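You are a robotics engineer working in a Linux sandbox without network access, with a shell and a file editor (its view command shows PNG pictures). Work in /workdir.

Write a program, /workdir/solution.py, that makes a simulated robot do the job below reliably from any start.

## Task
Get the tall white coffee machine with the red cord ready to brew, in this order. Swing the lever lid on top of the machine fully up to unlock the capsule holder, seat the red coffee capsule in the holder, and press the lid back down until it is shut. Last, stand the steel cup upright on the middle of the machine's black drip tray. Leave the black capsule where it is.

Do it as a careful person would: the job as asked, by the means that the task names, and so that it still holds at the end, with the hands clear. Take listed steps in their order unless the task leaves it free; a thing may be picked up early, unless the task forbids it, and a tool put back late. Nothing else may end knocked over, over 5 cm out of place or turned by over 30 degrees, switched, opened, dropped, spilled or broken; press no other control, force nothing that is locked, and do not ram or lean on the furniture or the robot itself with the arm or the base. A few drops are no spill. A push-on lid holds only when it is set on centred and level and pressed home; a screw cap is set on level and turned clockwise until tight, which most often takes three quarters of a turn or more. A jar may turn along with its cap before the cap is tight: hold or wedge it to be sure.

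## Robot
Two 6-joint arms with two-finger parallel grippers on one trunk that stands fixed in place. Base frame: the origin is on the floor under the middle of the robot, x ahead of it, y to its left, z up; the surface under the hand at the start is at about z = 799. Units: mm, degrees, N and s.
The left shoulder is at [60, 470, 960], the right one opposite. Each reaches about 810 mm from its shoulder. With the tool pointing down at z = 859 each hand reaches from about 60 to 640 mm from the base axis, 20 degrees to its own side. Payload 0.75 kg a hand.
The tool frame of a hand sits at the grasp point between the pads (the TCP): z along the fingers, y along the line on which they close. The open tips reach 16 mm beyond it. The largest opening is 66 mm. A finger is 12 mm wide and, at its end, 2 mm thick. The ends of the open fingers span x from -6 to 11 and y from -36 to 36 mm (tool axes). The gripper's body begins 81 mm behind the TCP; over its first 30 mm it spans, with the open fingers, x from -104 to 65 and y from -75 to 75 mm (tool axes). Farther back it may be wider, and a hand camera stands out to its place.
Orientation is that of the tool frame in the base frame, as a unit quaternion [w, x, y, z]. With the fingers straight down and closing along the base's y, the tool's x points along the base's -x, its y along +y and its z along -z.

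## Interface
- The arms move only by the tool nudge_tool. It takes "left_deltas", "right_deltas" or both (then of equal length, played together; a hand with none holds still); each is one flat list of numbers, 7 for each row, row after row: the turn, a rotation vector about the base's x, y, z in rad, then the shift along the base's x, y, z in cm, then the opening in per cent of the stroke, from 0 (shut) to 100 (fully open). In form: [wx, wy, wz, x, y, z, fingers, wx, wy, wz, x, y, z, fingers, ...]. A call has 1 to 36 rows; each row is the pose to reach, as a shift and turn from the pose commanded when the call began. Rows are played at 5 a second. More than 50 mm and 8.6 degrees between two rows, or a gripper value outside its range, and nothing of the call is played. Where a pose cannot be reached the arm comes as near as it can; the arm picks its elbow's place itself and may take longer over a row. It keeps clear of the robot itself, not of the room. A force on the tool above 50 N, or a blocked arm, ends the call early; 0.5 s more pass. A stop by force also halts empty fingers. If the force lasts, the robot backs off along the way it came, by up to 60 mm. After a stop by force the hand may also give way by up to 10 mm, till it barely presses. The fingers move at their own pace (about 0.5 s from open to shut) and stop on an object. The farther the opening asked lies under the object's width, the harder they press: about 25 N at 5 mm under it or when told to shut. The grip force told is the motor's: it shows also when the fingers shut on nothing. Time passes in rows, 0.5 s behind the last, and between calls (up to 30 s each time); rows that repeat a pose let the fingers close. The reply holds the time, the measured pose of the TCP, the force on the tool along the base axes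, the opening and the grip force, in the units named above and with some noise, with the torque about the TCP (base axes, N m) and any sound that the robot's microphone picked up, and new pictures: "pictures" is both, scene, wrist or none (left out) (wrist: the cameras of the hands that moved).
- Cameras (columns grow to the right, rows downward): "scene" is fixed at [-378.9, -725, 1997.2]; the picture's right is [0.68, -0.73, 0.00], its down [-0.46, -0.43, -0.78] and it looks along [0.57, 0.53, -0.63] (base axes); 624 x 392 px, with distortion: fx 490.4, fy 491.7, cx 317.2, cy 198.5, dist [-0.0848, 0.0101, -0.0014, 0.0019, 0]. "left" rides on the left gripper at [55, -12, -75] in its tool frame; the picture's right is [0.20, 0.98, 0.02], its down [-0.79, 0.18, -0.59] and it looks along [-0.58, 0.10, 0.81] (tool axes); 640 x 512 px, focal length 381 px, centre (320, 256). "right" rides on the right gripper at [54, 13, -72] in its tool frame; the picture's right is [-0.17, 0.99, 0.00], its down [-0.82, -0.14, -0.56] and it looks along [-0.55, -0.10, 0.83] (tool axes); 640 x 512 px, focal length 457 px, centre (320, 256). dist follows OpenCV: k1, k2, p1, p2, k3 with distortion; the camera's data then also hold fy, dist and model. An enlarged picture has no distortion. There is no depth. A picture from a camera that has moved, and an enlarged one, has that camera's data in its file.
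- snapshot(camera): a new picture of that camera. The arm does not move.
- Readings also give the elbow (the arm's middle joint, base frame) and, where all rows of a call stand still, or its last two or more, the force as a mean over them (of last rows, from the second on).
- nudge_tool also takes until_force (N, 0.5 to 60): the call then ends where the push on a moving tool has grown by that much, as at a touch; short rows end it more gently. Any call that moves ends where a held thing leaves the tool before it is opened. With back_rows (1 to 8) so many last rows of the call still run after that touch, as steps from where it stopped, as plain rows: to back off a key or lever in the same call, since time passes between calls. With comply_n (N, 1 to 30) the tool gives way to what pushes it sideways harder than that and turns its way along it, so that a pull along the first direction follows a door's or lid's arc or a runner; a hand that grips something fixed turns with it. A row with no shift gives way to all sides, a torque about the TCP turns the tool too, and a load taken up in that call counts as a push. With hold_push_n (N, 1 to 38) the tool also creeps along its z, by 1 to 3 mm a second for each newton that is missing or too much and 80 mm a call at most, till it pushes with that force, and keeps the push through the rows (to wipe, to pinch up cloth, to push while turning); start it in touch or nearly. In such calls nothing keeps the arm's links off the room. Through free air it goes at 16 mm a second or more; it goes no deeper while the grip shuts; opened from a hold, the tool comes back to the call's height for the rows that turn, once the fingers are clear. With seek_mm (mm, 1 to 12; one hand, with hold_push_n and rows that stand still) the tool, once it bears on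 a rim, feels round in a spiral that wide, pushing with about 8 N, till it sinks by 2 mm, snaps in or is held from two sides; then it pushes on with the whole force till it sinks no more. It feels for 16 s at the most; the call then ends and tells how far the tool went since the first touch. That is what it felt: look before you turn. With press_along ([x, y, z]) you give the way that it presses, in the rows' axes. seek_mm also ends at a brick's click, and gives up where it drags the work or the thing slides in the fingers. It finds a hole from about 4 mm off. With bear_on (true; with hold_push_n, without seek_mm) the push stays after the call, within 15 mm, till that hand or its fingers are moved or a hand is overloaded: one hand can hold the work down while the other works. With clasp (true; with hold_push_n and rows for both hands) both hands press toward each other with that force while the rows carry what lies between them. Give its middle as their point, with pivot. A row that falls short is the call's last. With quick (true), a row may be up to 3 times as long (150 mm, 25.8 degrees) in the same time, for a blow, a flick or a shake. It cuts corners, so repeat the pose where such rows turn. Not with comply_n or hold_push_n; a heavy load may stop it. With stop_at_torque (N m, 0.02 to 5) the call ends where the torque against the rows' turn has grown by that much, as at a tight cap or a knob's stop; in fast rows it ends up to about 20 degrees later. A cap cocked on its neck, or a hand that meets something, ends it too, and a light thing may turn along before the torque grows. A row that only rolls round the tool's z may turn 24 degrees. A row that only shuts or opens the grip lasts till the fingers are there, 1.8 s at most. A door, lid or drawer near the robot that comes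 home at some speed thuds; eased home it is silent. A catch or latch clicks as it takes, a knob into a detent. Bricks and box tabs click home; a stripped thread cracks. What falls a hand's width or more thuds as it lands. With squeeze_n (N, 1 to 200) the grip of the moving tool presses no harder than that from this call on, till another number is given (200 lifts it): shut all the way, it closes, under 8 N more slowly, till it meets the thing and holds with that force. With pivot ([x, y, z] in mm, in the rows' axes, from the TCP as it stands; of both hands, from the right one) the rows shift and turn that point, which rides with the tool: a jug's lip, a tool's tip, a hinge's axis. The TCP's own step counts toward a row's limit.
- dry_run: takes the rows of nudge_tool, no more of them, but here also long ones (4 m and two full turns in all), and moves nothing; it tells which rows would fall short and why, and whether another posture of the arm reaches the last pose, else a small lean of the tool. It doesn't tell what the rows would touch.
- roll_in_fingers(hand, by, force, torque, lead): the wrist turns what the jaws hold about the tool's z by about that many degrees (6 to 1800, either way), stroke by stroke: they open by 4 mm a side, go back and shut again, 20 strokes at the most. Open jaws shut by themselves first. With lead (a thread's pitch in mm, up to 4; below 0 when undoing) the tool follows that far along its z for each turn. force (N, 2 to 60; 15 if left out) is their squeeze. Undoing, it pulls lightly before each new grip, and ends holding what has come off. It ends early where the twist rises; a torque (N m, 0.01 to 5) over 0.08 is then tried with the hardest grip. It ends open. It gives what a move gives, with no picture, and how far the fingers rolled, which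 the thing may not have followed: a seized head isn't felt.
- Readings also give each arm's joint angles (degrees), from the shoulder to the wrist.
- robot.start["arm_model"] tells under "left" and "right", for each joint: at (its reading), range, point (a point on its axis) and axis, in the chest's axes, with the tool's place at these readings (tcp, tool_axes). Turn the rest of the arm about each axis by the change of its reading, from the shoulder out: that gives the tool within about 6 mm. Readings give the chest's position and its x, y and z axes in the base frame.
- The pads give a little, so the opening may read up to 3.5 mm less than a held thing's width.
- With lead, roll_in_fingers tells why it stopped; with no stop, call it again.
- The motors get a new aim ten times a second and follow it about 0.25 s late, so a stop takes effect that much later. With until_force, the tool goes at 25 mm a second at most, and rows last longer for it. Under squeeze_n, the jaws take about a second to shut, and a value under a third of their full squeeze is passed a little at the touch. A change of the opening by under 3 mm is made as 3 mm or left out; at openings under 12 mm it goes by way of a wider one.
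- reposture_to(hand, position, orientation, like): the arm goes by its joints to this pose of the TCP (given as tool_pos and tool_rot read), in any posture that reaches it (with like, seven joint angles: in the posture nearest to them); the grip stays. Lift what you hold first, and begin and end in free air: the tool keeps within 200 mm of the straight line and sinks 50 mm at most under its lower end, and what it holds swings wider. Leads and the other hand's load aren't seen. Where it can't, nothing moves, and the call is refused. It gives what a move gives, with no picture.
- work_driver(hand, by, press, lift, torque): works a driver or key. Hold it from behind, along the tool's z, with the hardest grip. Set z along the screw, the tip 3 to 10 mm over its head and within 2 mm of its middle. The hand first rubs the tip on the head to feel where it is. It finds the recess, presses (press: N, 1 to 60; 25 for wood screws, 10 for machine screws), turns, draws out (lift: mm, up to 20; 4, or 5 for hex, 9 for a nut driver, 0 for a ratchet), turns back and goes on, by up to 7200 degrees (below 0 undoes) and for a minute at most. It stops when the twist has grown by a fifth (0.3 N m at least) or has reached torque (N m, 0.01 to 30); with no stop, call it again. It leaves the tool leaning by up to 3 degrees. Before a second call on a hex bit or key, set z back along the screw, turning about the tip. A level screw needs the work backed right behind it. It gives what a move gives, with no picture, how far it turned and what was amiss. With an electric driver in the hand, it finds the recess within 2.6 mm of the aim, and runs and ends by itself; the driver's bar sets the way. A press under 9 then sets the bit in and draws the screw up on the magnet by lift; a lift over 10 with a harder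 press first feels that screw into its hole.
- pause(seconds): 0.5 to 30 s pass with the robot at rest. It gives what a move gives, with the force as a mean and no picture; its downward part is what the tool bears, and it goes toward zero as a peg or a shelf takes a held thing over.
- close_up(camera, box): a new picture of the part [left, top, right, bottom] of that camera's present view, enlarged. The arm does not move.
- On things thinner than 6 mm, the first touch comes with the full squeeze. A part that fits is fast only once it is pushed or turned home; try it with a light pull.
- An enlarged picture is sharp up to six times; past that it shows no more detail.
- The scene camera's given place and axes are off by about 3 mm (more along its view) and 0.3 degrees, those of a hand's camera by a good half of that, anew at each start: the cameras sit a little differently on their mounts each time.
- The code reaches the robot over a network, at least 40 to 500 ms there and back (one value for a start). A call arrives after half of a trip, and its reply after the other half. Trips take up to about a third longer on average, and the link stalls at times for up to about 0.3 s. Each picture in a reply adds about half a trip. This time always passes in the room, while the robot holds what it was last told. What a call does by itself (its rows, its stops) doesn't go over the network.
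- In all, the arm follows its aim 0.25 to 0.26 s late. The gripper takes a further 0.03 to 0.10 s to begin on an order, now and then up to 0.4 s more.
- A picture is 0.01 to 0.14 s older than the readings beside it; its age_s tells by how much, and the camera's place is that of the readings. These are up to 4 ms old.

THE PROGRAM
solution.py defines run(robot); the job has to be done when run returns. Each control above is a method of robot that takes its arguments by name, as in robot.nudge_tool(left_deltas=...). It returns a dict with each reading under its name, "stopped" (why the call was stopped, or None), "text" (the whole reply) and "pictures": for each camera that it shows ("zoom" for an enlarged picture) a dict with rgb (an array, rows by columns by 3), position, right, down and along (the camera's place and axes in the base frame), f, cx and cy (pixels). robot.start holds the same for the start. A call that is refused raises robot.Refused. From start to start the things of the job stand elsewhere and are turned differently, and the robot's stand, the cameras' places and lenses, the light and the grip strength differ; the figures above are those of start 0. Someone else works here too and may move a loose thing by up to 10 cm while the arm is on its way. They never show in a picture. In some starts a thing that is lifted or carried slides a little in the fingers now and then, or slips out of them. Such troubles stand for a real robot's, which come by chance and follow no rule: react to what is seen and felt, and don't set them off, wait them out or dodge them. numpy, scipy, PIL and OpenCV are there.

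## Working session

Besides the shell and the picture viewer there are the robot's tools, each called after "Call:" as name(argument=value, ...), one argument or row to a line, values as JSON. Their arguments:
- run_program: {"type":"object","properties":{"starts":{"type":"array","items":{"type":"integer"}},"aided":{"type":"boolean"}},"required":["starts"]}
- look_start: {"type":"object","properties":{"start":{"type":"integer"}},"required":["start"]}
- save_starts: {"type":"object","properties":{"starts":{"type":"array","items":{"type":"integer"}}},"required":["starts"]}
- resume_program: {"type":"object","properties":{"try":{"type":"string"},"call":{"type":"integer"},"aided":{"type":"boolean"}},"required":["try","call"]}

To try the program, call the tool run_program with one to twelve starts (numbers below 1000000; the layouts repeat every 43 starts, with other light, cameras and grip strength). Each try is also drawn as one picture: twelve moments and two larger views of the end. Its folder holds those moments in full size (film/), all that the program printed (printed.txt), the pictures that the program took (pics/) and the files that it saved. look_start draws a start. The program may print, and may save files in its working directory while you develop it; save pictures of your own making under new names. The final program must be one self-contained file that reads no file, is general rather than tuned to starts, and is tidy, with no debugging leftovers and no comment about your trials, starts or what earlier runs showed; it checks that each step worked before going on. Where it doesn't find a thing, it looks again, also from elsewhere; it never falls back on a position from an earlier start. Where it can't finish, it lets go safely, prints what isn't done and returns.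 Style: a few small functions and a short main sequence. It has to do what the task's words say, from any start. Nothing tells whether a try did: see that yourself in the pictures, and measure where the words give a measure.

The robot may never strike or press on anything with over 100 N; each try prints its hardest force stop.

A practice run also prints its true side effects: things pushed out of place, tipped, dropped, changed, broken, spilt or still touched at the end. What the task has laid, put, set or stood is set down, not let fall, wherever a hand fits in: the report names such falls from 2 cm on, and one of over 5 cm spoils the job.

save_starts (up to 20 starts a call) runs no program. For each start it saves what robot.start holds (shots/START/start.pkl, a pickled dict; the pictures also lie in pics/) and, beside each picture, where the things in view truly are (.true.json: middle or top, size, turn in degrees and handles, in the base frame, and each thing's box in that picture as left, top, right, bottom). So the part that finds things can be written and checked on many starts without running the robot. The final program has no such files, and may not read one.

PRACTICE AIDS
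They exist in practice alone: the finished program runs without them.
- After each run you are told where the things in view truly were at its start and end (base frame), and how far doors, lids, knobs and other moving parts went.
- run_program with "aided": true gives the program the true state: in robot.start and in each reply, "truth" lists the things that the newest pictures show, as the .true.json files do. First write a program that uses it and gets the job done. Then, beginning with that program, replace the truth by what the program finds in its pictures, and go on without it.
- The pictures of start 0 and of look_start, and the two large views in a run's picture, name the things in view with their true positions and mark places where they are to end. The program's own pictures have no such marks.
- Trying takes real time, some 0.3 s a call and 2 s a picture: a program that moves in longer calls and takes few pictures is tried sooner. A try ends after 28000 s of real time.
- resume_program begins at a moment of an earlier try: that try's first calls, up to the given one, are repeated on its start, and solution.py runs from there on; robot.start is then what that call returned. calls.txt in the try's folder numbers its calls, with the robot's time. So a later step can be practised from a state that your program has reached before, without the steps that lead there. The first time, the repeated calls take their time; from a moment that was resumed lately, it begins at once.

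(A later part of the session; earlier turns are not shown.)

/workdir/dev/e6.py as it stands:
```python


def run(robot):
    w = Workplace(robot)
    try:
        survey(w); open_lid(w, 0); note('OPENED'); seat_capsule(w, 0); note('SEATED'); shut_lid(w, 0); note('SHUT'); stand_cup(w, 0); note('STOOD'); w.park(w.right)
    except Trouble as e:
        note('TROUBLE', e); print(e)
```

View /workdir/dev/m1.png

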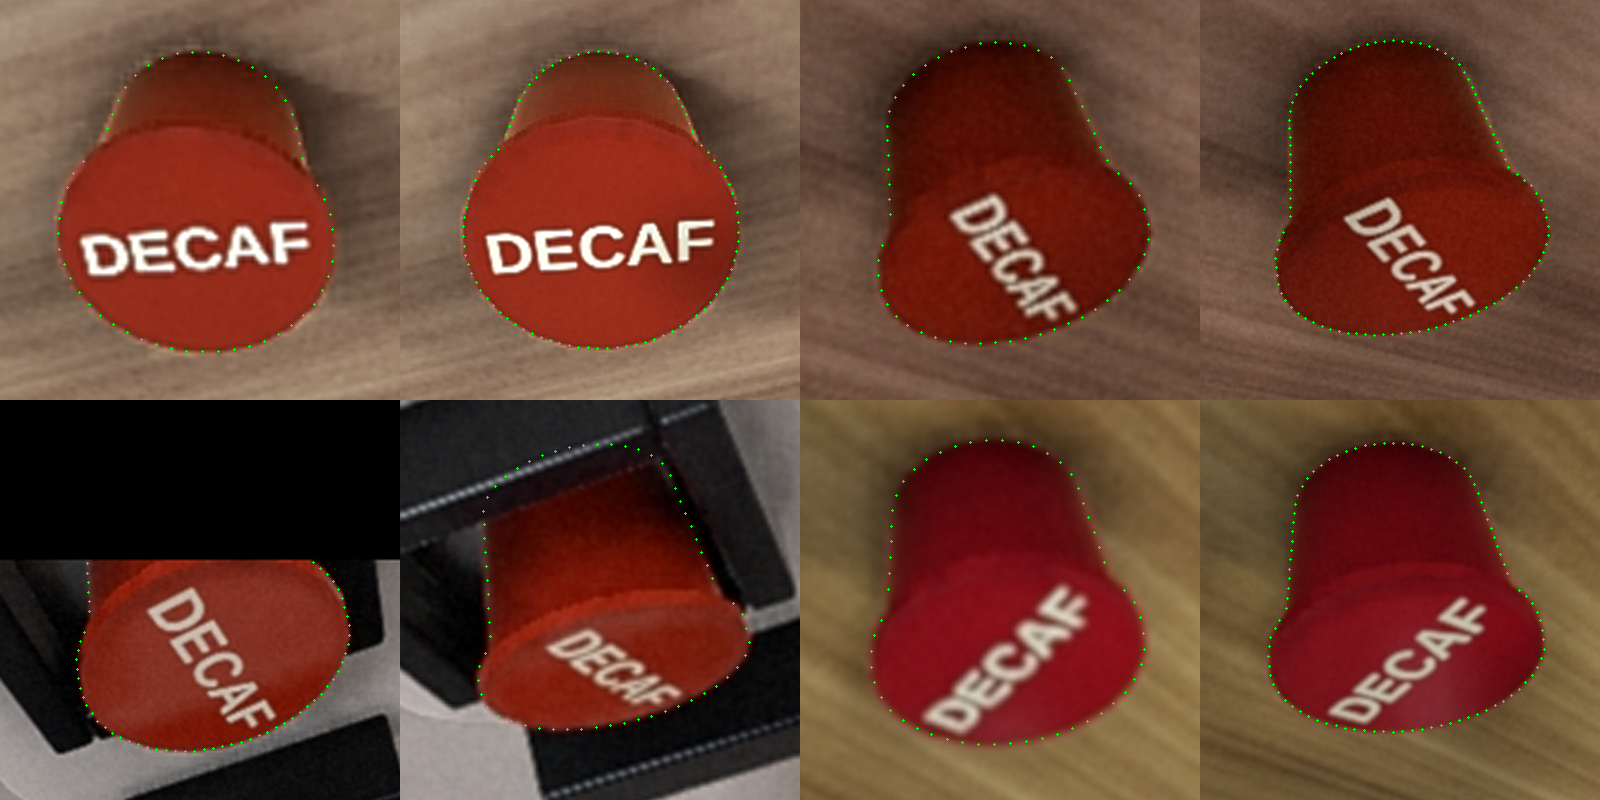

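```bash
cd /workdir && ls && cat build.sh && wc -l src/* dev/hooks.py dev/e6.py && cat src/1_base.py
```

```text
build.sh
dev
lg
pics
runs
shots
solution.py
src
start0
#!/bin/bash
# build.sh [final | extra files]
cd /workdir
if [ "$1" = final ]; then cat src/[1-9]_*.py | grep -v '#D$' > solution.py; else cat src/[1-9]_*.py "$@" dev/hooks.py > solution.py; fi
python3 -m py_compile solution.py && rm -rf __pycache__
  118 src/1_base.py
  212 src/2_arm.py
  249 src/3_vision.py
  222 src/4_things.py
  354 src/5_job.py
   41 dev/hooks.py
    8 dev/e6.py
 1204 total
"""Gets the capsule coffee machine ready: lid up, red capsule in, lid down, cup on the tray.

Units are mm and degrees, poses are 4x4 matrices. The scene camera finds things roughly; a hand's
camera then measures them from close by, which cancels the error in that arm's readings.
"""
from copy import copy
from itertools import product

import cv2
import numpy as np
from scipy.ndimage import map_coordinates
from scipy.optimize import least_squares
from scipy.spatial.transform import Rotation

X, Y, Z = np.eye(3)


class Trouble(Exception):
    """A step did not work out; it may be tried again."""


# ---------------------------------------------------------------- geometry

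def shift(*offset):
    pose = np.eye(4)
    pose[:3, 3] = np.hstack(offset)
    return pose


def turn(axis, angle=1):
    pose = np.eye(4)
    pose[:3, :3] = cv2.Rodrigues(np.radians(angle * np.asarray(axis, float)))[0]
    return pose


def about(pivot, motion):
    return shift(pivot) @ motion @ shift(-pivot)


def apply(pose, points):
    return np.asarray(points) @ pose[:3, :3].T + pose[:3, 3]


def rotation_between(start, end):
    return Rotation.from_matrix(end[:3, :3] @ start[:3, :3].T).as_rotvec(degrees=True)


def blend(start, end, part):
    """The pose that lies this part of the way from start to end."""
    swing = about(start[:3, 3], turn(rotation_between(start, end), part))
    return shift(part * (end - start)[:3, 3]) @ swing @ start


def distance(a, b):
    return np.linalg.norm((a - b)[:3, 3])


def heading_of(vector):
    return np.degrees(np.arctan2(vector[1], vector[0]))


def tilt_of(pose):
    return np.degrees(np.arccos(np.clip(pose[2, 2], -1, 1)))


def tool(point, heading, pitch):
    """A hand pose whose fingers point along heading, pitch degrees below level."""
    return shift(point) @ turn(Z, heading) @ turn(Y, 90 + pitch)


def slab(centre, half, radius=0.0, axis=2, steps=4):
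    """Corner points of a box whose edges along one axis are rounded."""
    i, j = [k for k in range(3) if k != axis]
    points = []
    for a, b, c in product((-1, 1), repeat=3):
        for angle in np.linspace(0, np.pi / 2, steps + 1 if radius else 1):
            point = np.zeros(3)
            point[i] = a * (half[i] - radius + radius * np.cos(angle))
            point[j] = b * (half[j] - radius + radius * np.sin(angle))
            point[axis] = c * half[axis]
            points.append(point)
    return np.unique(np.round(points, 3), axis=0) + centre


def ring(radius, height, count=32):
    angles = np.linspace(0, 2 * np.pi, count, endpoint=False)
    return np.c_[radius * np.cos(angles), radius * np.sin(angles), np.full(count, height)]


# ---------------------------------------------------------------- shapes
# The machine's frame: origin on the counter under its middle, x towards its back, z up.
# A part is (corners of a convex solid, +1 if darker than its surroundings, the way it faces).

TRAY = np.array([-77.0, 0, 67])
HOLDER = np.array([-50.0, 0, 305])
HINGE = np.array([25.0, 0, 335])
LID_OPEN = 100
HEAD = np.r_[slab((-32, 0, 257), (83, 60, 32), 40), slab((-32, 0, 257), (71, 48, 48), 28)]
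TAB = np.r_[slab((-110.3, 0, 346.5), (13, 17, 2.8), 2, axis=1, steps=2), slab((-90, 0, 343.7), (0, 17, 0))]
SKIRT = slab((-50, 0, 315), (38, 40, 9))
STRIPES = [(slab(TRAY + 8.88 * k * X, (2, 35.6, 0)), -1, Z) for k in range(-3, 4)]
BODY_PARTS = [(np.r_[slab((-76, -0.8, 65.4), (63, 65.2, 1.6), 48), slab((-76, 33, 65.4), (63, 31.4, 1.6), 31)], 1, Z),
              (slab((-116.3, 0, 272), (0, 17.7, 6.1)), 1, -X),
              (slab((-13.5, 60.5, 257), (30, 1, 36.3), 17, axis=1), 1, Y),
              (slab((-13.5, -60.5, 257), (30, 1, 36.3), 17, axis=1), 1, -Y)]
TAB_PARTS = [(TAB, 1, None)]
SHUT_PARTS = BODY_PARTS + TAB_PARTS
OPEN_PARTS = BODY_PARTS + [(slab(HOLDER + 6.3 * Z, (29.3, 29.3, 6.3), 1.5, steps=1), 1, None),
                           (slab((27.8, 0, 313.5), (11, 29, 8.5), 1.5, steps=1), 1, None)]

# The capsule's frame: origin in the middle of its flange. The cup's: in the middle of its rim.
CAPSULE_PARTS = [(np.r_[ring(19.5, -1), ring(19.5, 1)], 1, None),
                 (np.r_[ring(13, -27), ring(17, -1)], 1, None)]

# The finger on the tool's +y side, shut.
FINGER = np.array([(x, y, z) for xs, ys, z in [((-1, 9.5), (0, 2), 16), ((-21, 19), (5, 22), -35),
                                               ((-27, 28), (7, 26), -52), ((-20, 20), (8, 27), -62)]
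                   for x in xs for y in ys])
```

```bash
cd /workdir && cat src/2_arm.py
```

```text
# ---------------------------------------------------------------- the arms

UPPER_ARM, FOREARM, HAND, ELBOW_KINK, STROKE = 305.85, 300.0, 199.7, 11.23, 66.0
JOINT_RANGE = np.array([(-165, -95, 26, -150, 14, -160), (165, 68, 172, 150, 121, 160)])
FRICTION = np.array([0.22, 0.72, 0.43, 0.22, 0.27, 0.22])  # degrees by which each joint trails its aim
ERROR_AT_FIRST = np.array([2, 1, 1, 2.5, 2, 2, 15, 15, 10])
ERROR_DRIFT = np.array([0.05, 0.05, 0.1, 0.2, 0.3, 0.2, 2, 2, 2])


def droop(joints):
    """The degrees by which its weight bends each joint."""
    upper, fore = np.sin(np.radians([joints[1] + ELBOW_KINK, joints[1] + joints[2]]))
    return np.array([0, 0.45 * upper + 0.35 * fore, 0.35 * fore, 0, 0, 0])


def eased(rows):
    """The parts of a way that are done after each of a few more than so many rows."""
    speeds = np.convolve(np.ones(1 + int(rows)), (1, 3, 3, 1) if rows > 2 else (1,))
    return np.cumsum(speeds) / speeds.sum()


class Arm:
    """One arm. Its readings lie off the truth by an error in each joint and in its base's place.

    That error is learned from what the hand's camera sees, and all poses here allow for it.
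    """

    def __init__(self, robot, side):
        self.robot, self.side = robot, side
        self.sign = 1 if side == 'right' else -1
        self.shoulder = np.add(robot.start['arm_model'][side]['point'][1], robot.start['chest position'])
        self.error, self.variance = np.zeros(9), np.diag(ERROR_AT_FIRST ** 2)
        self.opening = STROKE
        self.held, self.held_at = None, None
        self.drag = np.zeros(6)
        self.read(robot.start)
        self.goal = self.joints
        self.aim = self.joints - droop(self.joints)
        self.command = self.forward(self.aim)
        picture = robot.start['pictures'][side]
        self.eye = apply(np.linalg.inv(self.reading), picture['position'])
        self.sight = np.asarray(picture['along']) @ self.reading[:3, :3]

    def read(self, reply):
        w, x, y, z = reply[self.side + '_tool_rot']
        self.reading = shift(reply[self.side + '_tool_pos'])
        self.reading[:3, :3] = Rotation.from_quat([x, y, z, w]).as_matrix()
        self.joints = self.inverse(self.reading)
        self.gap = reply[self.side + '_finger_gap']

    def forward(self, joints):
        upper = shift(self.shoulder) @ turn(Z, joints[0]) @ turn(Y, joints[1] + ELBOW_KINK)
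        fore = upper @ shift(UPPER_ARM * Z) @ turn(Y, joints[2] - ELBOW_KINK) @ shift(FOREARM * Z)
        return fore @ turn(Z, joints[3]) @ turn(Y, joints[4]) @ turn(Z, joints[5]) @ shift(HAND * Z)

    def inverse(self, reading):
        wrist = apply(reading, -HAND * Z) - self.shoulder
        span = np.linalg.norm(wrist)
        lean, at_shoulder, at_wrist = np.degrees(np.arccos(np.clip(
            [wrist[2] / span, (UPPER_ARM ** 2 + span ** 2 - FOREARM ** 2) / (2 * UPPER_ARM * span),
             (FOREARM ** 2 + span ** 2 - UPPER_ARM ** 2) / (2 * FOREARM * span)], -1, 1)))
        hand = turn(Y, -lean - at_wrist) @ turn(Z, -heading_of(wrist)) @ reading
        return np.array([heading_of(wrist), lean - at_shoulder - ELBOW_KINK, at_shoulder + at_wrist + ELBOW_KINK,
                         heading_of(hand[:, 2]), tilt_of(hand), heading_of((-hand[2, 0], hand[2, 1]))])

    def at(self, joints, change=0):
        """Where the hand truly is at these joint readings."""
        error = self.error + change
        return shift(error[6:]) @ self.forward(joints + error[:6])

    @property
    def pose(self):
        return self.at(self.joints)

    def correct(self, motion, point, doubt):
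        """Learns that what the camera saw round a point truly lies off by this motion (a Kalman filter).

        Doubt is how uncertain its three shifts and three turns are. Gives the motion that was adopted.
        """
        def effect(of):
            return np.r_[apply(of, point) - point, rotation_between(np.eye(4), of)]

        undo = np.linalg.inv(self.pose)
        slopes = np.transpose([100 * effect(self.at(self.joints, step / 100) @ undo) for step in np.eye(9)])
        variance = self.variance + np.diag(ERROR_DRIFT ** 2)
        gain = variance @ slopes.T @ np.linalg.inv(slopes @ variance @ slopes.T + np.diag(np.square(doubt)))
        self.error, self.variance = self.error + gain @ effect(motion), variance - gain @ slopes @ variance
        note('  correct', self.side[0], effect(motion), '->', self.error)  #D
        return self.pose @ undo

    def solve(self, pose):
        return self.inverse(shift(-self.error[6:]) @ pose) - self.error[:6]

    def ease(self, pose):
        """By how many degrees the joints stay inside their range at this pose."""
        joints = self.solve(pose)
        return min((joints - JOINT_RANGE[0]).min(), (JOINT_RANGE[1] - joints).min())

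    def drawn_in(self, joints, shoulder, rise):
        """These joints with the upper arm swung back to that angle and the hand raised."""
        back = max(0, min(joints[1] - shoulder, JOINT_RANGE[1, 2] - joints[2]))
        drawn = self.forward(joints + back * np.array([0, -1, 1, 0, 0, 0]))
        return self.inverse(shift(rise * Z) @ drawn).clip(*JOINT_RANGE)

    def bearing(self, point):
        return heading_of(point - self.shoulder)

    def play(self, commands, **options):
        """Sends commanded poses to the robot, and gives its reply."""
        for first in range(0, len(commands), 36):
            batch = commands[first:first + 36]
            rows = [np.r_[np.radians(rotation_between(self.command, pose)), (pose - self.command)[:3, 3] / 10,
                          100 * self.opening / STROKE] for pose in batch]
            reply = self.robot.nudge_tool(**{self.side + '_deltas': np.ravel(rows).tolist()}, **options)
            self.read(reply)
            self.command = batch[-1]
            if reply['stopped']:
                self.drag = np.zeros(6)
                self.resync()
                raise Trouble(f"the {self.side} arm was stopped: {reply['stopped']}")
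        return reply

    def resync(self):
        """Infers the motors' aim from where the free arm has come to rest."""
        lead = np.clip(self.aim + droop(self.joints) - self.joints, -FRICTION, FRICTION)
        self.aim = self.joints - droop(self.joints) + np.where(abs(self.drag) == 1, self.drag * FRICTION, lead)
        self.goal, self.command = self.joints, self.forward(self.aim)

    def follow(self, path, touching=False):
        """Moves along a path of joint angles, aiming ahead of each joint by its friction."""
        commands = [self.command]
        for joints in path:
            self.drag = np.clip(self.drag + (joints - self.goal) / 0.12, -1, 1)
            self.goal, self.aim = joints, joints + self.drag * FRICTION - droop(joints)
            start, end = commands[-1], self.forward(self.aim)
            rows = 1 + int(max(distance(start, end) / 48, np.linalg.norm(rotation_between(start, end)) / 8.3))
            commands += [blend(start, end, (k + 1) / rows) for k in range(rows)]
        reply = self.play(commands[1:])
        note('  mv', self.side[0], len(commands) - 1, self.pose[:3, 3], 'e', (self.reading - self.forward(self.goal))[:3, 3], 'q', self.joints.round().astype(int), 'F', np.array(reply[self.side + '_contact_force']).round().astype(int), self.gap)  #D
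        if not touching:
            self.resync()
        return reply

    def line(self, *poses, speed=60, touching=False):
        """Moves the hand straight through these poses, at speed mm a second, easing in and out."""
        stops = [self.at(self.goal), *poses]
        rows = np.cumsum([0] + [max(distance(a, b) * 5 / speed, np.linalg.norm(rotation_between(a, b)) / 4, 0.01)
                                for a, b in zip(stops, poses)])
        path = []
        for part in np.interp(rows[-1] * eased(rows[-1]), rows, range(len(stops))):
            leg = min(int(part), len(poses) - 1)
            path.append(self.solve(blend(stops[leg], stops[leg + 1], part - leg)))
        return self.follow(path, touching)

    def settle(self, pose, speed=60, within=1.5):
        """Moves straight to a pose through free air, and makes up for what the arm falls short."""
        for _ in range(3):
            self.line(pose, speed=speed)
            if distance(pose, self.pose) < within:
                break

    def swing(self, joints):
        """Moves smoothly to these joint angles."""
        start, pace = self.goal, 4 if self.held else 7
        rows = np.max(np.abs(joints - start) * (1.5, 1.2, 1, 0.6, 1, 0.6)) / pace
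        self.follow([start + (joints - start) * part for part in eased(rows)])

    def lag(self):
        """How far the hand lies off its goal after a move in touch."""
        return (self.reading - self.forward(self.goal))[:3, 3]

    def relax(self):
        """Stays where it is and stops pressing on what it touches."""
        self.goal, self.drag = self.joints, np.zeros(6)
        self.follow([self.joints])

    def lower(self, pose, doubt):
        """Lowers the hand till its load is borne, within doubt of this pose. Gives its height over the pose."""
        self.line(shift(doubt * Z) @ pose, speed=40)
        free = min(self.pose[2, 3] - pose[2, 3] - doubt, 1)
        for height in np.arange(doubt - 3, -doubt - 6, -3):
            self.line(shift(height * Z) @ pose, touching=True)
            if self.lag()[2] > free + 3.5:
                break
        self.relax()
        return self.pose[2, 3] - pose[2, 3]

    def fingers(self, opening, squeeze=200):
        self.opening = opening
        self.play([self.command] * 3, squeeze_n=squeeze)
        note('  fingers', opening, self.gap)  #D

    def finger_solids(self, gap):
        return [(FINGER + gap / 2 * Y) * (1, side, 1) for side in (1, -1)]

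    def vantage(self, target, heading, dip, span):
        """The hand pose at which its camera looks down by dip at the target, span mm away."""
        pose = tool(target, heading, dip + np.degrees(np.arctan2(-self.sight[0], self.sight[2])))
        return pose @ shift(-self.eye - span * self.sight)

    def carrying(self, place, heading):
        """The hand pose with this heading at which the held thing is upright at that place."""
        grip = np.linalg.inv(self.held_at)
        return shift(place) @ turn(Z, heading + 90 - heading_of(grip[:, 1])) @ grip

    def look(self):
        self.read(self.robot.pause(seconds=0.5))
        view = View(self.robot.snapshot(camera=self.side)['pictures'][self.side])
        fingers = [apply(self.pose, solid) for solid in self.finger_solids(self.gap)]
        return view.moved(self.pose @ np.linalg.inv(self.reading)).behind(*fingers)
```

```bash
cd /workdir && cat src/3_vision.py src/4_things.py
```

```text
# ---------------------------------------------------------------- fitting shapes to pictures

class View:
    """One picture, its camera, and the parts of it that are known to be hidden."""

    def __init__(self, picture):
        self.rgb = cv2.GaussianBlur(np.asarray(picture['rgb'], np.float32), (0, 0), 0.8)
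        self.eye = np.array(picture['position'], float)
        self.axes = np.array([picture['right'], picture['down'], picture['along']])
        self.focal = np.array([picture['f'], picture.get('fy', picture['f'])])
        self.centre = np.array([picture['cx'], picture['cy']]) - 0.5
        self.dist = np.array(picture.get('dist', np.zeros(5)), float)
        self.hidden = np.zeros(self.rgb.shape[:2], bool)

    def moved(self, motion):
        """The same picture, with the camera's place corrected by this motion."""
        view = copy(self)
        view.eye, view.axes = apply(motion, self.eye), self.axes @ motion[:3, :3].T
        return view

    def behind(self, *solids):
        """The same picture, without what these convex solids cover."""
        view, hidden = copy(self), self.hidden.astype(np.uint8)
        for solid in solids:
            hull = cv2.convexHull(self.pixels(solid).astype(np.int32))
            cv2.fillConvexPoly(hidden, hull, 1)
            cv2.polylines(hidden, [hull], True, 1, 24)
        view.hidden = hidden > 0
        return view

    def depth(self, points):
        return (np.asarray(points) - self.eye) @ self.axes[2]

    def pixels(self, points):
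        local = (np.asarray(points) - self.eye) @ self.axes.T
        x, y = (local[..., k] / np.maximum(local[..., 2], 5) for k in (0, 1))
        k1, k2, p1, p2, k3 = self.dist
        r = np.minimum(x * x + y * y, 3)
        gain = 1 + r * (k1 + r * (k2 + r * k3)) + 2 * p1 * y + 2 * p2 * x
        return np.stack([x * gain + p2 * r, y * gain + p1 * r], -1) * self.focal + self.centre

    def ray(self, pixel):
        """The step in space for each mm of depth, through this pixel."""
        flat = ((np.asarray(pixel) - self.centre) / self.focal).reshape(1, 1, 2)
        return np.append(cv2.undistortPoints(flat, np.eye(3), self.dist), 1) @ self.axes

    def channel(self, weights):
        return np.where(self.hidden, np.nan, self.rgb @ np.float32(weights))

    def grey(self):
        return self.channel((0, 0.4, 0.6))


def sample(image, pixels):
    return map_coordinates(image, [pixels[..., 1], pixels[..., 0]], order=1, cval=np.nan)


def covered(view, solid, points):
    """Which points fall, in the picture, on this convex solid."""
    hull = cv2.convexHull(view.pixels(solid).astype(np.float32))
    return np.array([cv2.pointPolygonTest(hull, tuple(p), True) > -1 for p in view.pixels(points)], bool)


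def outline(view, solid, spacing):
    """Points on a convex solid's silhouette, with their outward normals in the picture."""
    pixels = view.pixels(solid)
    first = cv2.convexHull(pixels.astype(np.float32), returnPoints=False)[:, 0]
    second = np.roll(first, -1)
    sides = pixels[second] - pixels[first]
    lengths = np.linalg.norm(sides, axis=1) + 1e-9
    ends = np.cumsum(lengths)
    stations = np.linspace(0, ends[-1], int(np.clip(ends[-1] / spacing, 12, 160)), endpoint=False)
    k = np.searchsorted(ends, stations, side='right')
    left = ((ends[k] - stations) / lengths[k])[:, None]
    return solid[first[k]] * left + solid[second[k]] * (1 - left), sides[k, ::-1] * (1, -1) / lengths[k, None]


def contour(view, pose, parts):
    """The visible outline points of all parts, with normals that point from dark to bright."""
    points, normals = [np.zeros((0, 3))], [np.zeros((0, 2))]
    for corners, sign, facing in parts:
        solid = apply(pose, corners)
        sight = view.eye - solid.mean(0)
        if facing is not None and sight @ pose[:3, :3] @ facing < 0.25 * np.linalg.norm(sight):
            continue
        on, out = outline(view, solid, 4 if sign > 0 else 12)
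        seen = sample(view.hidden.astype(np.float32), view.pixels(on)) == 0
        if parts is CAPSULE_PARTS:
            seen &= ~covered(view, apply(pose, next(c for c, _, _ in parts if c is not corners)), on)
        elif facing is Z:
            seen &= ~covered(view, apply(pose, HEAD), on)
        points.append(on[seen])
        normals.append(sign * out[seen])
    return np.concatenate(points), np.concatenate(normals)


def find_edges(image, pixels, normals, reach):
    """How far along each normal the picture turns brighter; NaN where it doesn't."""
    steps = np.arange(-reach - 1, reach + 1.01, 0.25)
    profile = sample(image, pixels[:, None] + steps[:, None] * normals[:, None])
    slope = np.nan_to_num(profile[:, 6:] - profile[:, :-6]) / 1.5
    peak = (slope[:, 1:-1] >= slope[:, 2:]) & (slope[:, 1:-1] >= slope[:, :-2]) & (slope[:, 1:-1] > 3)
    merit = peak * slope[:, 1:-1] * np.exp(-0.5 * (steps[4:-4] / reach) ** 2)
    return np.where(peak.any(1), steps[4:-4][merit.argmax(1)], np.nan)


def adjust(view, pose, points, misfit, spread, tolerance):
    """Moves pose, by about spread (3 shifts, 3 turns) at most, till the points' misfit is least."""
    def motion(x):
        return shift(x[:3] * spread[:3]) @ about(points.mean(0), turn(x[3:] * spread[3:]))

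    def residuals(x):
        miss = misfit(view.pixels(apply(motion(x), points))).ravel() / tolerance
        return np.r_[np.sign(miss) * np.sqrt(np.log1p(miss ** 2)), x]

    return motion(least_squares(residuals, np.zeros(6), ftol=1e-4).x) @ pose


def fit(view, image, pose, parts, spread, reaches=(12, 8, 5, 3)):
    """Draws the parts' outlines onto the picture's edges. Gives the pose and the share that match."""
    for reach in reaches + (None,):
        points, normals = contour(view, pose, parts)
        pixels = view.pixels(points)
        offsets = find_edges(image, pixels, normals, reach or 6)
        found = np.isfinite(offsets)
        if found.sum() < 16:
            return pose, 0.0
        if reach is None:
            return pose, np.mean(np.abs(offsets) < 2)
        edges, across = (pixels + offsets[:, None] * normals)[found], normals[found]
        pose = adjust(view, pose, points[found], lambda p: ((p - edges) * across).sum(1), spread, reach / 4)


def align(view, image, pose, parts, span):
    """A first match for fit: slides the outlines up to span pixels over the picture."""
    points, normals = contour(view, pose, parts)
    if len(points) < 16:
        return pose
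    level = np.log(cv2.GaussianBlur(image, (0, 0), 2) + 25)
    slides = np.array(list(product(np.arange(-span, span + 1, 3), repeat=2)))[:, None]
    pixels = view.pixels(points)
    matches = []
    for roll, scale in product((-4, 0, 4), (0.95, 1, 1.05)):
        placed = scale * (pixels - pixels.mean(0)) @ turn(Z, roll)[:2, :2] + pixels.mean(0)
        some, step = placed[::2] + slides, 4 * normals[::2]
        contrast = np.nan_to_num(sample(level, some + step) - sample(level, some - step), nan=0.2)
        merit = np.clip(contrast, -1, 0.6).mean(1)
        matches.append((merit.max(), placed + slides[merit.argmax()]))
    goal = max(matches, key=lambda match: match[0])[1]
    swing = np.cross(view.ray(pixels.mean(0)), view.ray(goal.mean(0))) / np.sum(view.ray(goal.mean(0)) ** 2)
    motion = about(view.eye, turn(np.degrees(swing)))
    return adjust(view, motion @ pose, apply(motion, points), lambda p: p - goal, (8, 8, 8, 3, 3, 3), 20)


def peaks(places, scores, apart, count):
    """Indices of the best places that lie apart from each other."""
    scores, best = np.nan_to_num(scores, nan=-np.inf), []
    for _ in range(count):
        best.append(scores.argmax())
        scores[np.linalg.norm(places - places[best[-1]], axis=1) < apart] = -np.inf
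    return best


# ---------------------------------------------------------------- recognising things

def machine_likeness(view, white, places, heading):
    """For each place, how well a dark tray and side panels on a white body show there."""
    def shade(points):
        pixels = view.pixels(places[:, None] + apply(turn(Z, heading), points))
        return np.nan_to_num(sample(white, pixels), nan=0.4)

    def contrast(bright, dark):
        return np.quantile(shade(bright), 0.35, axis=1) - np.quantile(shade(dark), 0.65, axis=1)

    merit = contrast(slab(TRAY - 6 * Z, (69, 72, 0), 44, steps=3), ring(48, 0, 10) + TRAY)
    merit += 0.5 * contrast(ring(30, 352, 6) - 45 * X, [TAB.mean(0)])
    for side in (-1, 1):
        panel = np.array([-13.5, 61 * side, 257])
        around = panel + [(-45, 0, -15), (-45, 0, 15), (-65, 0, 0), (42, 0, -15), (42, 0, 15)]
        sight = view.eye - places - 257 * Z
        facing = sight @ turn(Z, heading)[:3, 1] * side / np.linalg.norm(sight, axis=1)
        merit += np.clip(facing, 0, 0.6) * contrast(around, panel + ring(18, 0, 5)[:, [0, 2, 1]])
    return merit


def machine_candidates(view):
    """Rough poses at which the machine may stand on the counter, facing the robot; best first."""
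    white = (view.rgb / np.percentile(view.rgb, 97, axis=(0, 1))).min(2).clip(0, 0.9)

    def search(xs, ys, headings, count):
        places = np.array(list(product(xs, ys, [800.0])))
        merit = np.array([machine_likeness(view, white, places, heading) for heading in headings])
        return [(places[k], headings[merit[:, k].argmax()], merit[:, k].max())
                for k in peaks(places, merit.max(0), 60, count)]

    near = np.arange(-24, 25, 3)
    found = [search(place[0] + near, place[1] + near, heading + near[3:-3], 1)[0] for place, heading, _ in
             search(np.arange(250, 900, 12), np.arange(-1150, 300, 12), np.arange(-72, 49, 12), 6)]
    return [shift(place) @ turn(Z, heading) for place, heading, _ in sorted(found, key=lambda f: -f[2])]


def fit_machine(view, guesses, parts, span, spread):
    """The machine's pose that matches the picture best, and the share of its outlines that match."""
    image, matches = view.grey(), []
    for guess in guesses:
        pose, _ = fit(view, image, align(view, image, guess, parts, span), parts, spread, (12, 12, 8, 5))
        pose, _ = fit(view, image, pose, parts + STRIPES, spread, (3, 3))
        matches.append(fit(view, image, pose, parts, spread, ()))
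        if matches[-1][1] > 0.88:
            break
    return max(matches, key=lambda match: match[1])


def counter_grid(machine, height):
    """Points at this height over the stretch of counter that lies before the robot."""
    grid = apply(machine, list(product(np.arange(-380, 130, 4), np.arange(-300, 1000, 4), [height])))
    return grid[grid[:, 0] > 150]


def dark_discs(view, places, inner, outer, count, contrast):
    """The places at which a dark disc stands out most from a brighter ring around it."""
    level = np.log(view.channel((0.8, 0.2, 0)) + 15)
    inside = sample(level, view.pixels(places[:, None] + np.r_[ring(inner, 0, 10), ring(inner / 2, 0, 3)]))
    around = sample(level, view.pixels(places[:, None] + ring(outer, 0, 16)))
    merit = np.quantile(around, 0.2, axis=1) - np.quantile(inside, 0.7, axis=1)
    return [places[k] for k in peaks(places, merit, outer, count) if merit[k] > contrast]


def red_spots(view, places, count):
    """The places that are much redder than a ring around them."""
    redness = np.log((view.rgb[..., 0] + 8) / (view.rgb[..., 1] + 8))
    inside = sample(redness, view.pixels(places[:, None] + ring(10, 0, 8)))
    around = sample(redness, view.pixels(places[:, None] + ring(45, 0, 12)))
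    merit = np.median(inside, axis=1) - np.quantile(around, 0.8, axis=1)
    return [places[k] for k in peaks(places, merit, 50, count) if merit[k] > 0.15]


def red_patches(view):
    """Middle and area of each strongly red patch in the picture."""
    ratio = (view.rgb[..., 1] + 8) / (view.rgb[..., 0] + 8)
    red = ((ratio < 0.5) & (view.rgb[..., 0] > 40) & ~view.hidden).astype(np.uint8)
    patches = []
    for border in cv2.findContours(red, cv2.RETR_EXTERNAL, cv2.CHAIN_APPROX_SIMPLE)[0]:
        moments = cv2.moments(cv2.convexHull(border))
        if moments['m00'] > 6:
            patches.append((np.array([moments['m10'], moments['m01']]) / moments['m00'], moments['m00']))
    return patches


class Capsule:
    """The red capsule: how it is recognised and held."""
    name = 'red capsule'
    radius, height, height_doubt = 19.5, 27.0, 2
    parts = CAPSULE_PARTS
    opening, squeeze, held_gaps = STROKE, 12, (24, 44)
    pitches = (72, 45, 58)  # the hand's pitch, best first; the last fits into the machine

    def __init__(self):
        self.pose = None

    def candidates(self, view, machine):
        return [shift(place + 9 * Z) for place in red_spots(view, counter_grid(machine, 18), 3)]

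    def measure(self, view, guess, tilt):
        """Its pose in this picture near the guess, or None. It may seem to lean by about tilt."""
        middle = apply(guess, -9 * Z)
        scale = view.focal[0] / view.depth(middle)
        patches = [(np.linalg.norm(pixel - view.pixels(middle)) / scale, pixel)
                   for pixel, area in red_patches(view) if 500 < area / scale ** 2 < 2200]
        if not patches:
            return None
        pixel = min(patches, key=lambda patch: patch[0])[1]
        guess = shift(view.eye + view.ray(pixel) * view.depth(middle) - middle) @ guess
        image = view.channel((-0.8, 1, 0))
        reaches = tuple(max(3, round(scale * mm)) for mm in (6, 4, 2, 1, 0.7))
        pose, share = fit(view, image, guess, self.parts, (10, 10, 10, tilt, tilt, 0.1), reaches)
        return pose if share > 0.6 else None

    def grips(self, pitch):
        """Hand poses in its own frame that hold it across the flange."""
        return [tool(np.zeros(3), 0, pitch) @ shift(-4, 0, -4)]

    def body(self):
        return np.r_[ring(19.5, 0, 8), ring(13, -27, 8)]


class Cup:
    """The steel cup. It is too wide for the fingers, so they pinch its wall."""
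    name = 'steel cup'
    opening, squeeze, held_gaps = 50, 200, (1, 22)
    pitches = (65, 55, 36, 45)
    wall, height_doubt = 2.0, 20

    def __init__(self):
        self.pose = None
        self.radius, self.height = 34.5, 80.0

    @property
    def parts(self):
        return [(ring(self.radius - self.wall, 0), 1, None)]

    def candidates(self, view, machine):
        return [shift(place) for place in dark_discs(view, counter_grid(machine, self.height), 24, 46, 5, 0.1)]

    def measure(self, view, guess, tilt):
        """Its pose in this picture near the guess, or None. It may seem to lean by about tilt."""
        image = view.grey()
        scale = view.focal[0] / view.depth(guess[:3, 3])
        guess = align(view, image, guess, self.parts, min(32 * scale, 66))
        spread = 3 * (view.depth(guess[:3, 3]) / 8,) + (tilt, tilt, 0.1)
        pose, share = fit(view, image, guess, self.parts, spread, (10, 8, 5, 3))
        return pose if share > 0.65 else None

    def grips(self, pitch):
        """Hand poses in its own frame that pinch the wall to the left or to the right."""
        chord = 22 / np.tan(np.radians(pitch - 15)) + 8
        inner = self.radius - self.wall
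        across = (np.sqrt(max(inner ** 2 - chord ** 2 / 4, 200)) + self.radius) / 2
        return [tool((chord / 2 - 8, side * across, -22), 0, pitch) @ shift(-9.5, 0, -16) for side in (1, -1)]

    def body(self):
        return np.concatenate([ring(self.radius, -self.height * k / 2, 12) for k in range(3)])


# ---------------------------------------------------------------- the workplace

# What the hands keep clear of, in the machine's frame: (middle, half sizes, corner radius).
MACHINE_BLOCKS = [((0, 0, 33), (145, 75, 33), 45), ((75, 0, 130), (85, 50, 130), 15),
                  ((-32, 0, 257), (84, 62, 48), 40), ((-117, 0, 243), (4, 28, 9), 0),
                  ((-78, 0, 204), (8, 8, 10), 8), ((400, 0, 500), (240, 2000, 1000), 0)]
LID_BLOCKS = {False: ((-45, 0, 330), (80, 50, 26), 30), True: ((35, 0, 400), (40, 50, 85), 0)}
ROBOT_STAND = ((0, 0, 425), (195, 610, 425), 0)
# Points on the gripper's rail, its two cameras and the wrist, in the tool frame.
HAND_BODY = np.array(list(product((-22, 22), (-75, -38, 0, 38, 75), (-76, -106)))
                     + list(product((45, 66), (-22, 22), (-68, -86)))
                     + [(x, y, z) for x, z in ((-103, -92), (-82, -102), (-62, -112), (-110, -122))
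                        for y in (-21, 0, 21)]
                     + list(product((-35, 40), (-35, 35), (-140, -200, -240))))


def block_distance(points, middle, half, radius):
    beyond = np.abs(points - middle) - half
    flat = beyond[:, :2] + radius
    sides = np.c_[np.linalg.norm(flat.clip(0), axis=1) + flat.max(1).clip(None, 0) - radius, beyond[:, 2]]
    return (np.linalg.norm(sides.clip(0), axis=1) + sides.max(1).clip(None, 0)).min()


class Workplace:
    """The robot, what it knows of the machine and the loose things, and its ways among them."""

    def __init__(self, robot):
        self.robot = robot
        self.right, self.left = Arm(robot, 'right'), Arm(robot, 'left')
        self.capsule, self.cup = Capsule(), Cup()
        self.machine, self.lid_up = None, False
        self.bystanders = []
        self.scene = View(robot.start['pictures']['scene'])

    def overview(self):
        self.scene = View(self.robot.snapshot(camera='scene')['pictures']['scene'])
        return self.scene

    def close_up(self, point, half_size):
        size = np.array(self.scene.rgb.shape[1::-1])
        half = np.clip(half_size * self.scene.focal[0] / self.scene.depth(point), 30, 190) * size / size[1]
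        middle = np.clip(self.scene.pixels(point), half, size - half)
        box = np.r_[middle - half, middle + half].astype(int).tolist()
        return View(self.robot.close_up(camera='scene', box=box)['pictures']['zoom'])

    def room(self, points, but=None):
        """How far these points are from the nearest obstacle, leaving out the counter and one thing."""
        gaps = [block_distance(points, *ROBOT_STAND)]
        gaps += [block_distance(points, arm.shoulder - 50 * Z, (75, 75, 90), 75) for arm in (self.left, self.right)]
        gaps += [block_distance(points, place, (22, 22, 14), 22) for place in self.bystanders]
        for thing in (self.capsule, self.cup):
            if thing is not but and thing.pose is not None:
                half = (thing.radius, thing.radius, thing.height / 2)
                gaps.append(block_distance(apply(np.linalg.inv(thing.pose), points), -half[2] * Z, half, half[0]))
        if self.machine is not None:
            local = apply(np.linalg.inv(self.machine), points)
            gaps += [block_distance(local, *block) for block in MACHINE_BLOCKS + [LID_BLOCKS[self.lid_up]]]
        return min(gaps)

    def hand_room(self, arm, pose, gap, but=None, load=()):
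        """How far the hand, with the points of its load, is from the nearest obstacle or the counter."""
        fingers = np.concatenate(arm.finger_solids(gap))
        points = apply(pose, np.vstack([HAND_BODY, fingers, (fingers + np.roll(fingers, -4, 0)) / 2, *load]))
        above = np.inf if self.machine is None else points[:, 2].min() - self.machine[2, 3]
        return min(self.room(points, but), above + 5)

    def travel(self, arm, joints):
        """Swings the arm to these joints, drawing it in as far as it takes to pass everything."""
        load = [apply(arm.held_at, arm.held.body())] if arm.held else []

        def room(at):
            return self.hand_room(arm, arm.at(at), arm.gap, arm.held, load)

        def shortfall(route):
            stops = [arm.joints] + route
            rooms = np.array([room(at) for a, b in zip(stops, route) for at in np.linspace(a, b, 14)])
            steps = np.arange(len(rooms))
            return (np.minimum(30, np.minimum(rooms[0] + steps, rooms[-1] + steps[::-1]) - 2) - rooms).max()

        routes = [[joints]]
        for shoulder, rise in ((90, 50), (20, 0), (90, 110), (0, 0), (-20, 0), (-20, 110), (-40, 0), (-60, 0)):
            out, back = arm.drawn_in(arm.joints, shoulder, rise), arm.drawn_in(joints, shoulder, rise)
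            routes += [[back, joints], [out, joints], [out, back, joints]]
        route = next((r for r in routes if shortfall(r) <= 0), None) or min(routes, key=shortfall)
        note(' travel', arm.side, [k for k, r in enumerate(routes) if r is route], shortfall(route))  #D
        for stop in route:
            if np.abs(stop - arm.joints).max() > 1.5:
                arm.swing(stop)

    def reach(self, arm, pose):
        if arm.ease(pose) < -8:
            raise Trouble(f'the {arm.side} hand cannot get to {pose[:3, 3].round()}')
        self.travel(arm, arm.solve(pose))

    def park(self, arm, outward=0):
        """Folds the arm back over the robot's stand, turned outward by so many degrees."""
        self.travel(arm, np.array([-arm.sign * outward, -62, 147, 0, 75, 0.0]))

    def uncover(self, point):
        """Parks each arm where it doesn't hide this point from the scene camera."""
        sight = np.linspace(point, self.scene.eye, 60)
        for arm in (self.right, self.left):
            def margin(outward):
                links = apply(shift(arm.shoulder) @ turn(Z, -arm.sign * outward),
                              [(-230, 0, 200), (-80, 0, 210), (60, 0, 220), (190, 0, 170), (130, 0, 60)])
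                return min(np.linalg.norm(sight[:, None] - links, axis=2).min(), 190) - abs(outward) / 10
            self.park(arm, max((0, -35, 35, 70, 105), key=margin))

    def find_machine(self):
        """Finds the machine with the scene camera, moving the arms out of its sight if need be."""
        parts = BODY_PARTS if self.lid_up else SHUT_PARTS
        for outward in (-self.right.joints[0], 105, -35, 35):
            self.park(self.right, outward)
            for rough in machine_candidates(self.overview())[:3]:
                view = self.close_up(apply(rough, (-45, 0, 190)), 210)
                guesses = [rough @ about(-60 * X, turn(Z, angle)) for angle in (0, -14, 14)]
                pose, share = fit_machine(view, guesses, parts, 24, (20, 20, 8, 0.2, 0.2, 8))
                note('scene machine', pose[:3, 3], heading_of(pose[:, 0]), share)  #D
                if share > 0.7:
                    self.machine = shift(apply(pose, TRAY)) @ turn(Z, heading_of(pose[:, 0])) @ shift(-TRAY)
                    return
        raise Trouble('the coffee machine was not found')

    def spot(self, thing):
        """The thing's pose on the counter as the scene camera shows it now, or None."""
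        view = self.overview()
        for guess in thing.candidates(view, self.machine):
            pose = thing.measure(self.close_up(guess[:3, 3], 100), guess, 0.2)
            if pose is not None:
                stretch = (guess[2, 3] - view.eye[2]) / (pose[2, 3] - view.eye[2])
                note('spot', thing.name, view.eye + stretch * (pose[:3, 3] - view.eye), 'stretch%', 100 * stretch)  #D
                if 0.85 < stretch < 1.15:
                    if thing is self.cup:
                        thing.radius = thing.wall + stretch * (thing.radius - thing.wall)
                    return shift(view.eye + stretch * (pose[:3, 3] - view.eye))
        return None

    def note_bystanders(self, view):
        """Takes note of small dark things on the counter, such as the black capsule."""
        known = [apply(self.machine, slab((0, 0, 180), (145, 75, 180)))]
        known += [apply(t.pose, t.body()) for t in (self.capsule, self.cup) if t.pose is not None]
        for place in dark_discs(view, counter_grid(self.machine, 16), 11, 36, 8, 0.4):
            if not any(covered(view, solid, [place])[0] for solid in known):
                self.bystanders = [b for b in self.bystanders if np.linalg.norm(b - place) > 45] + [place]
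        note('bystanders', *[apply(np.linalg.inv(self.machine), b)[:2] for b in self.bystanders])  #D
```

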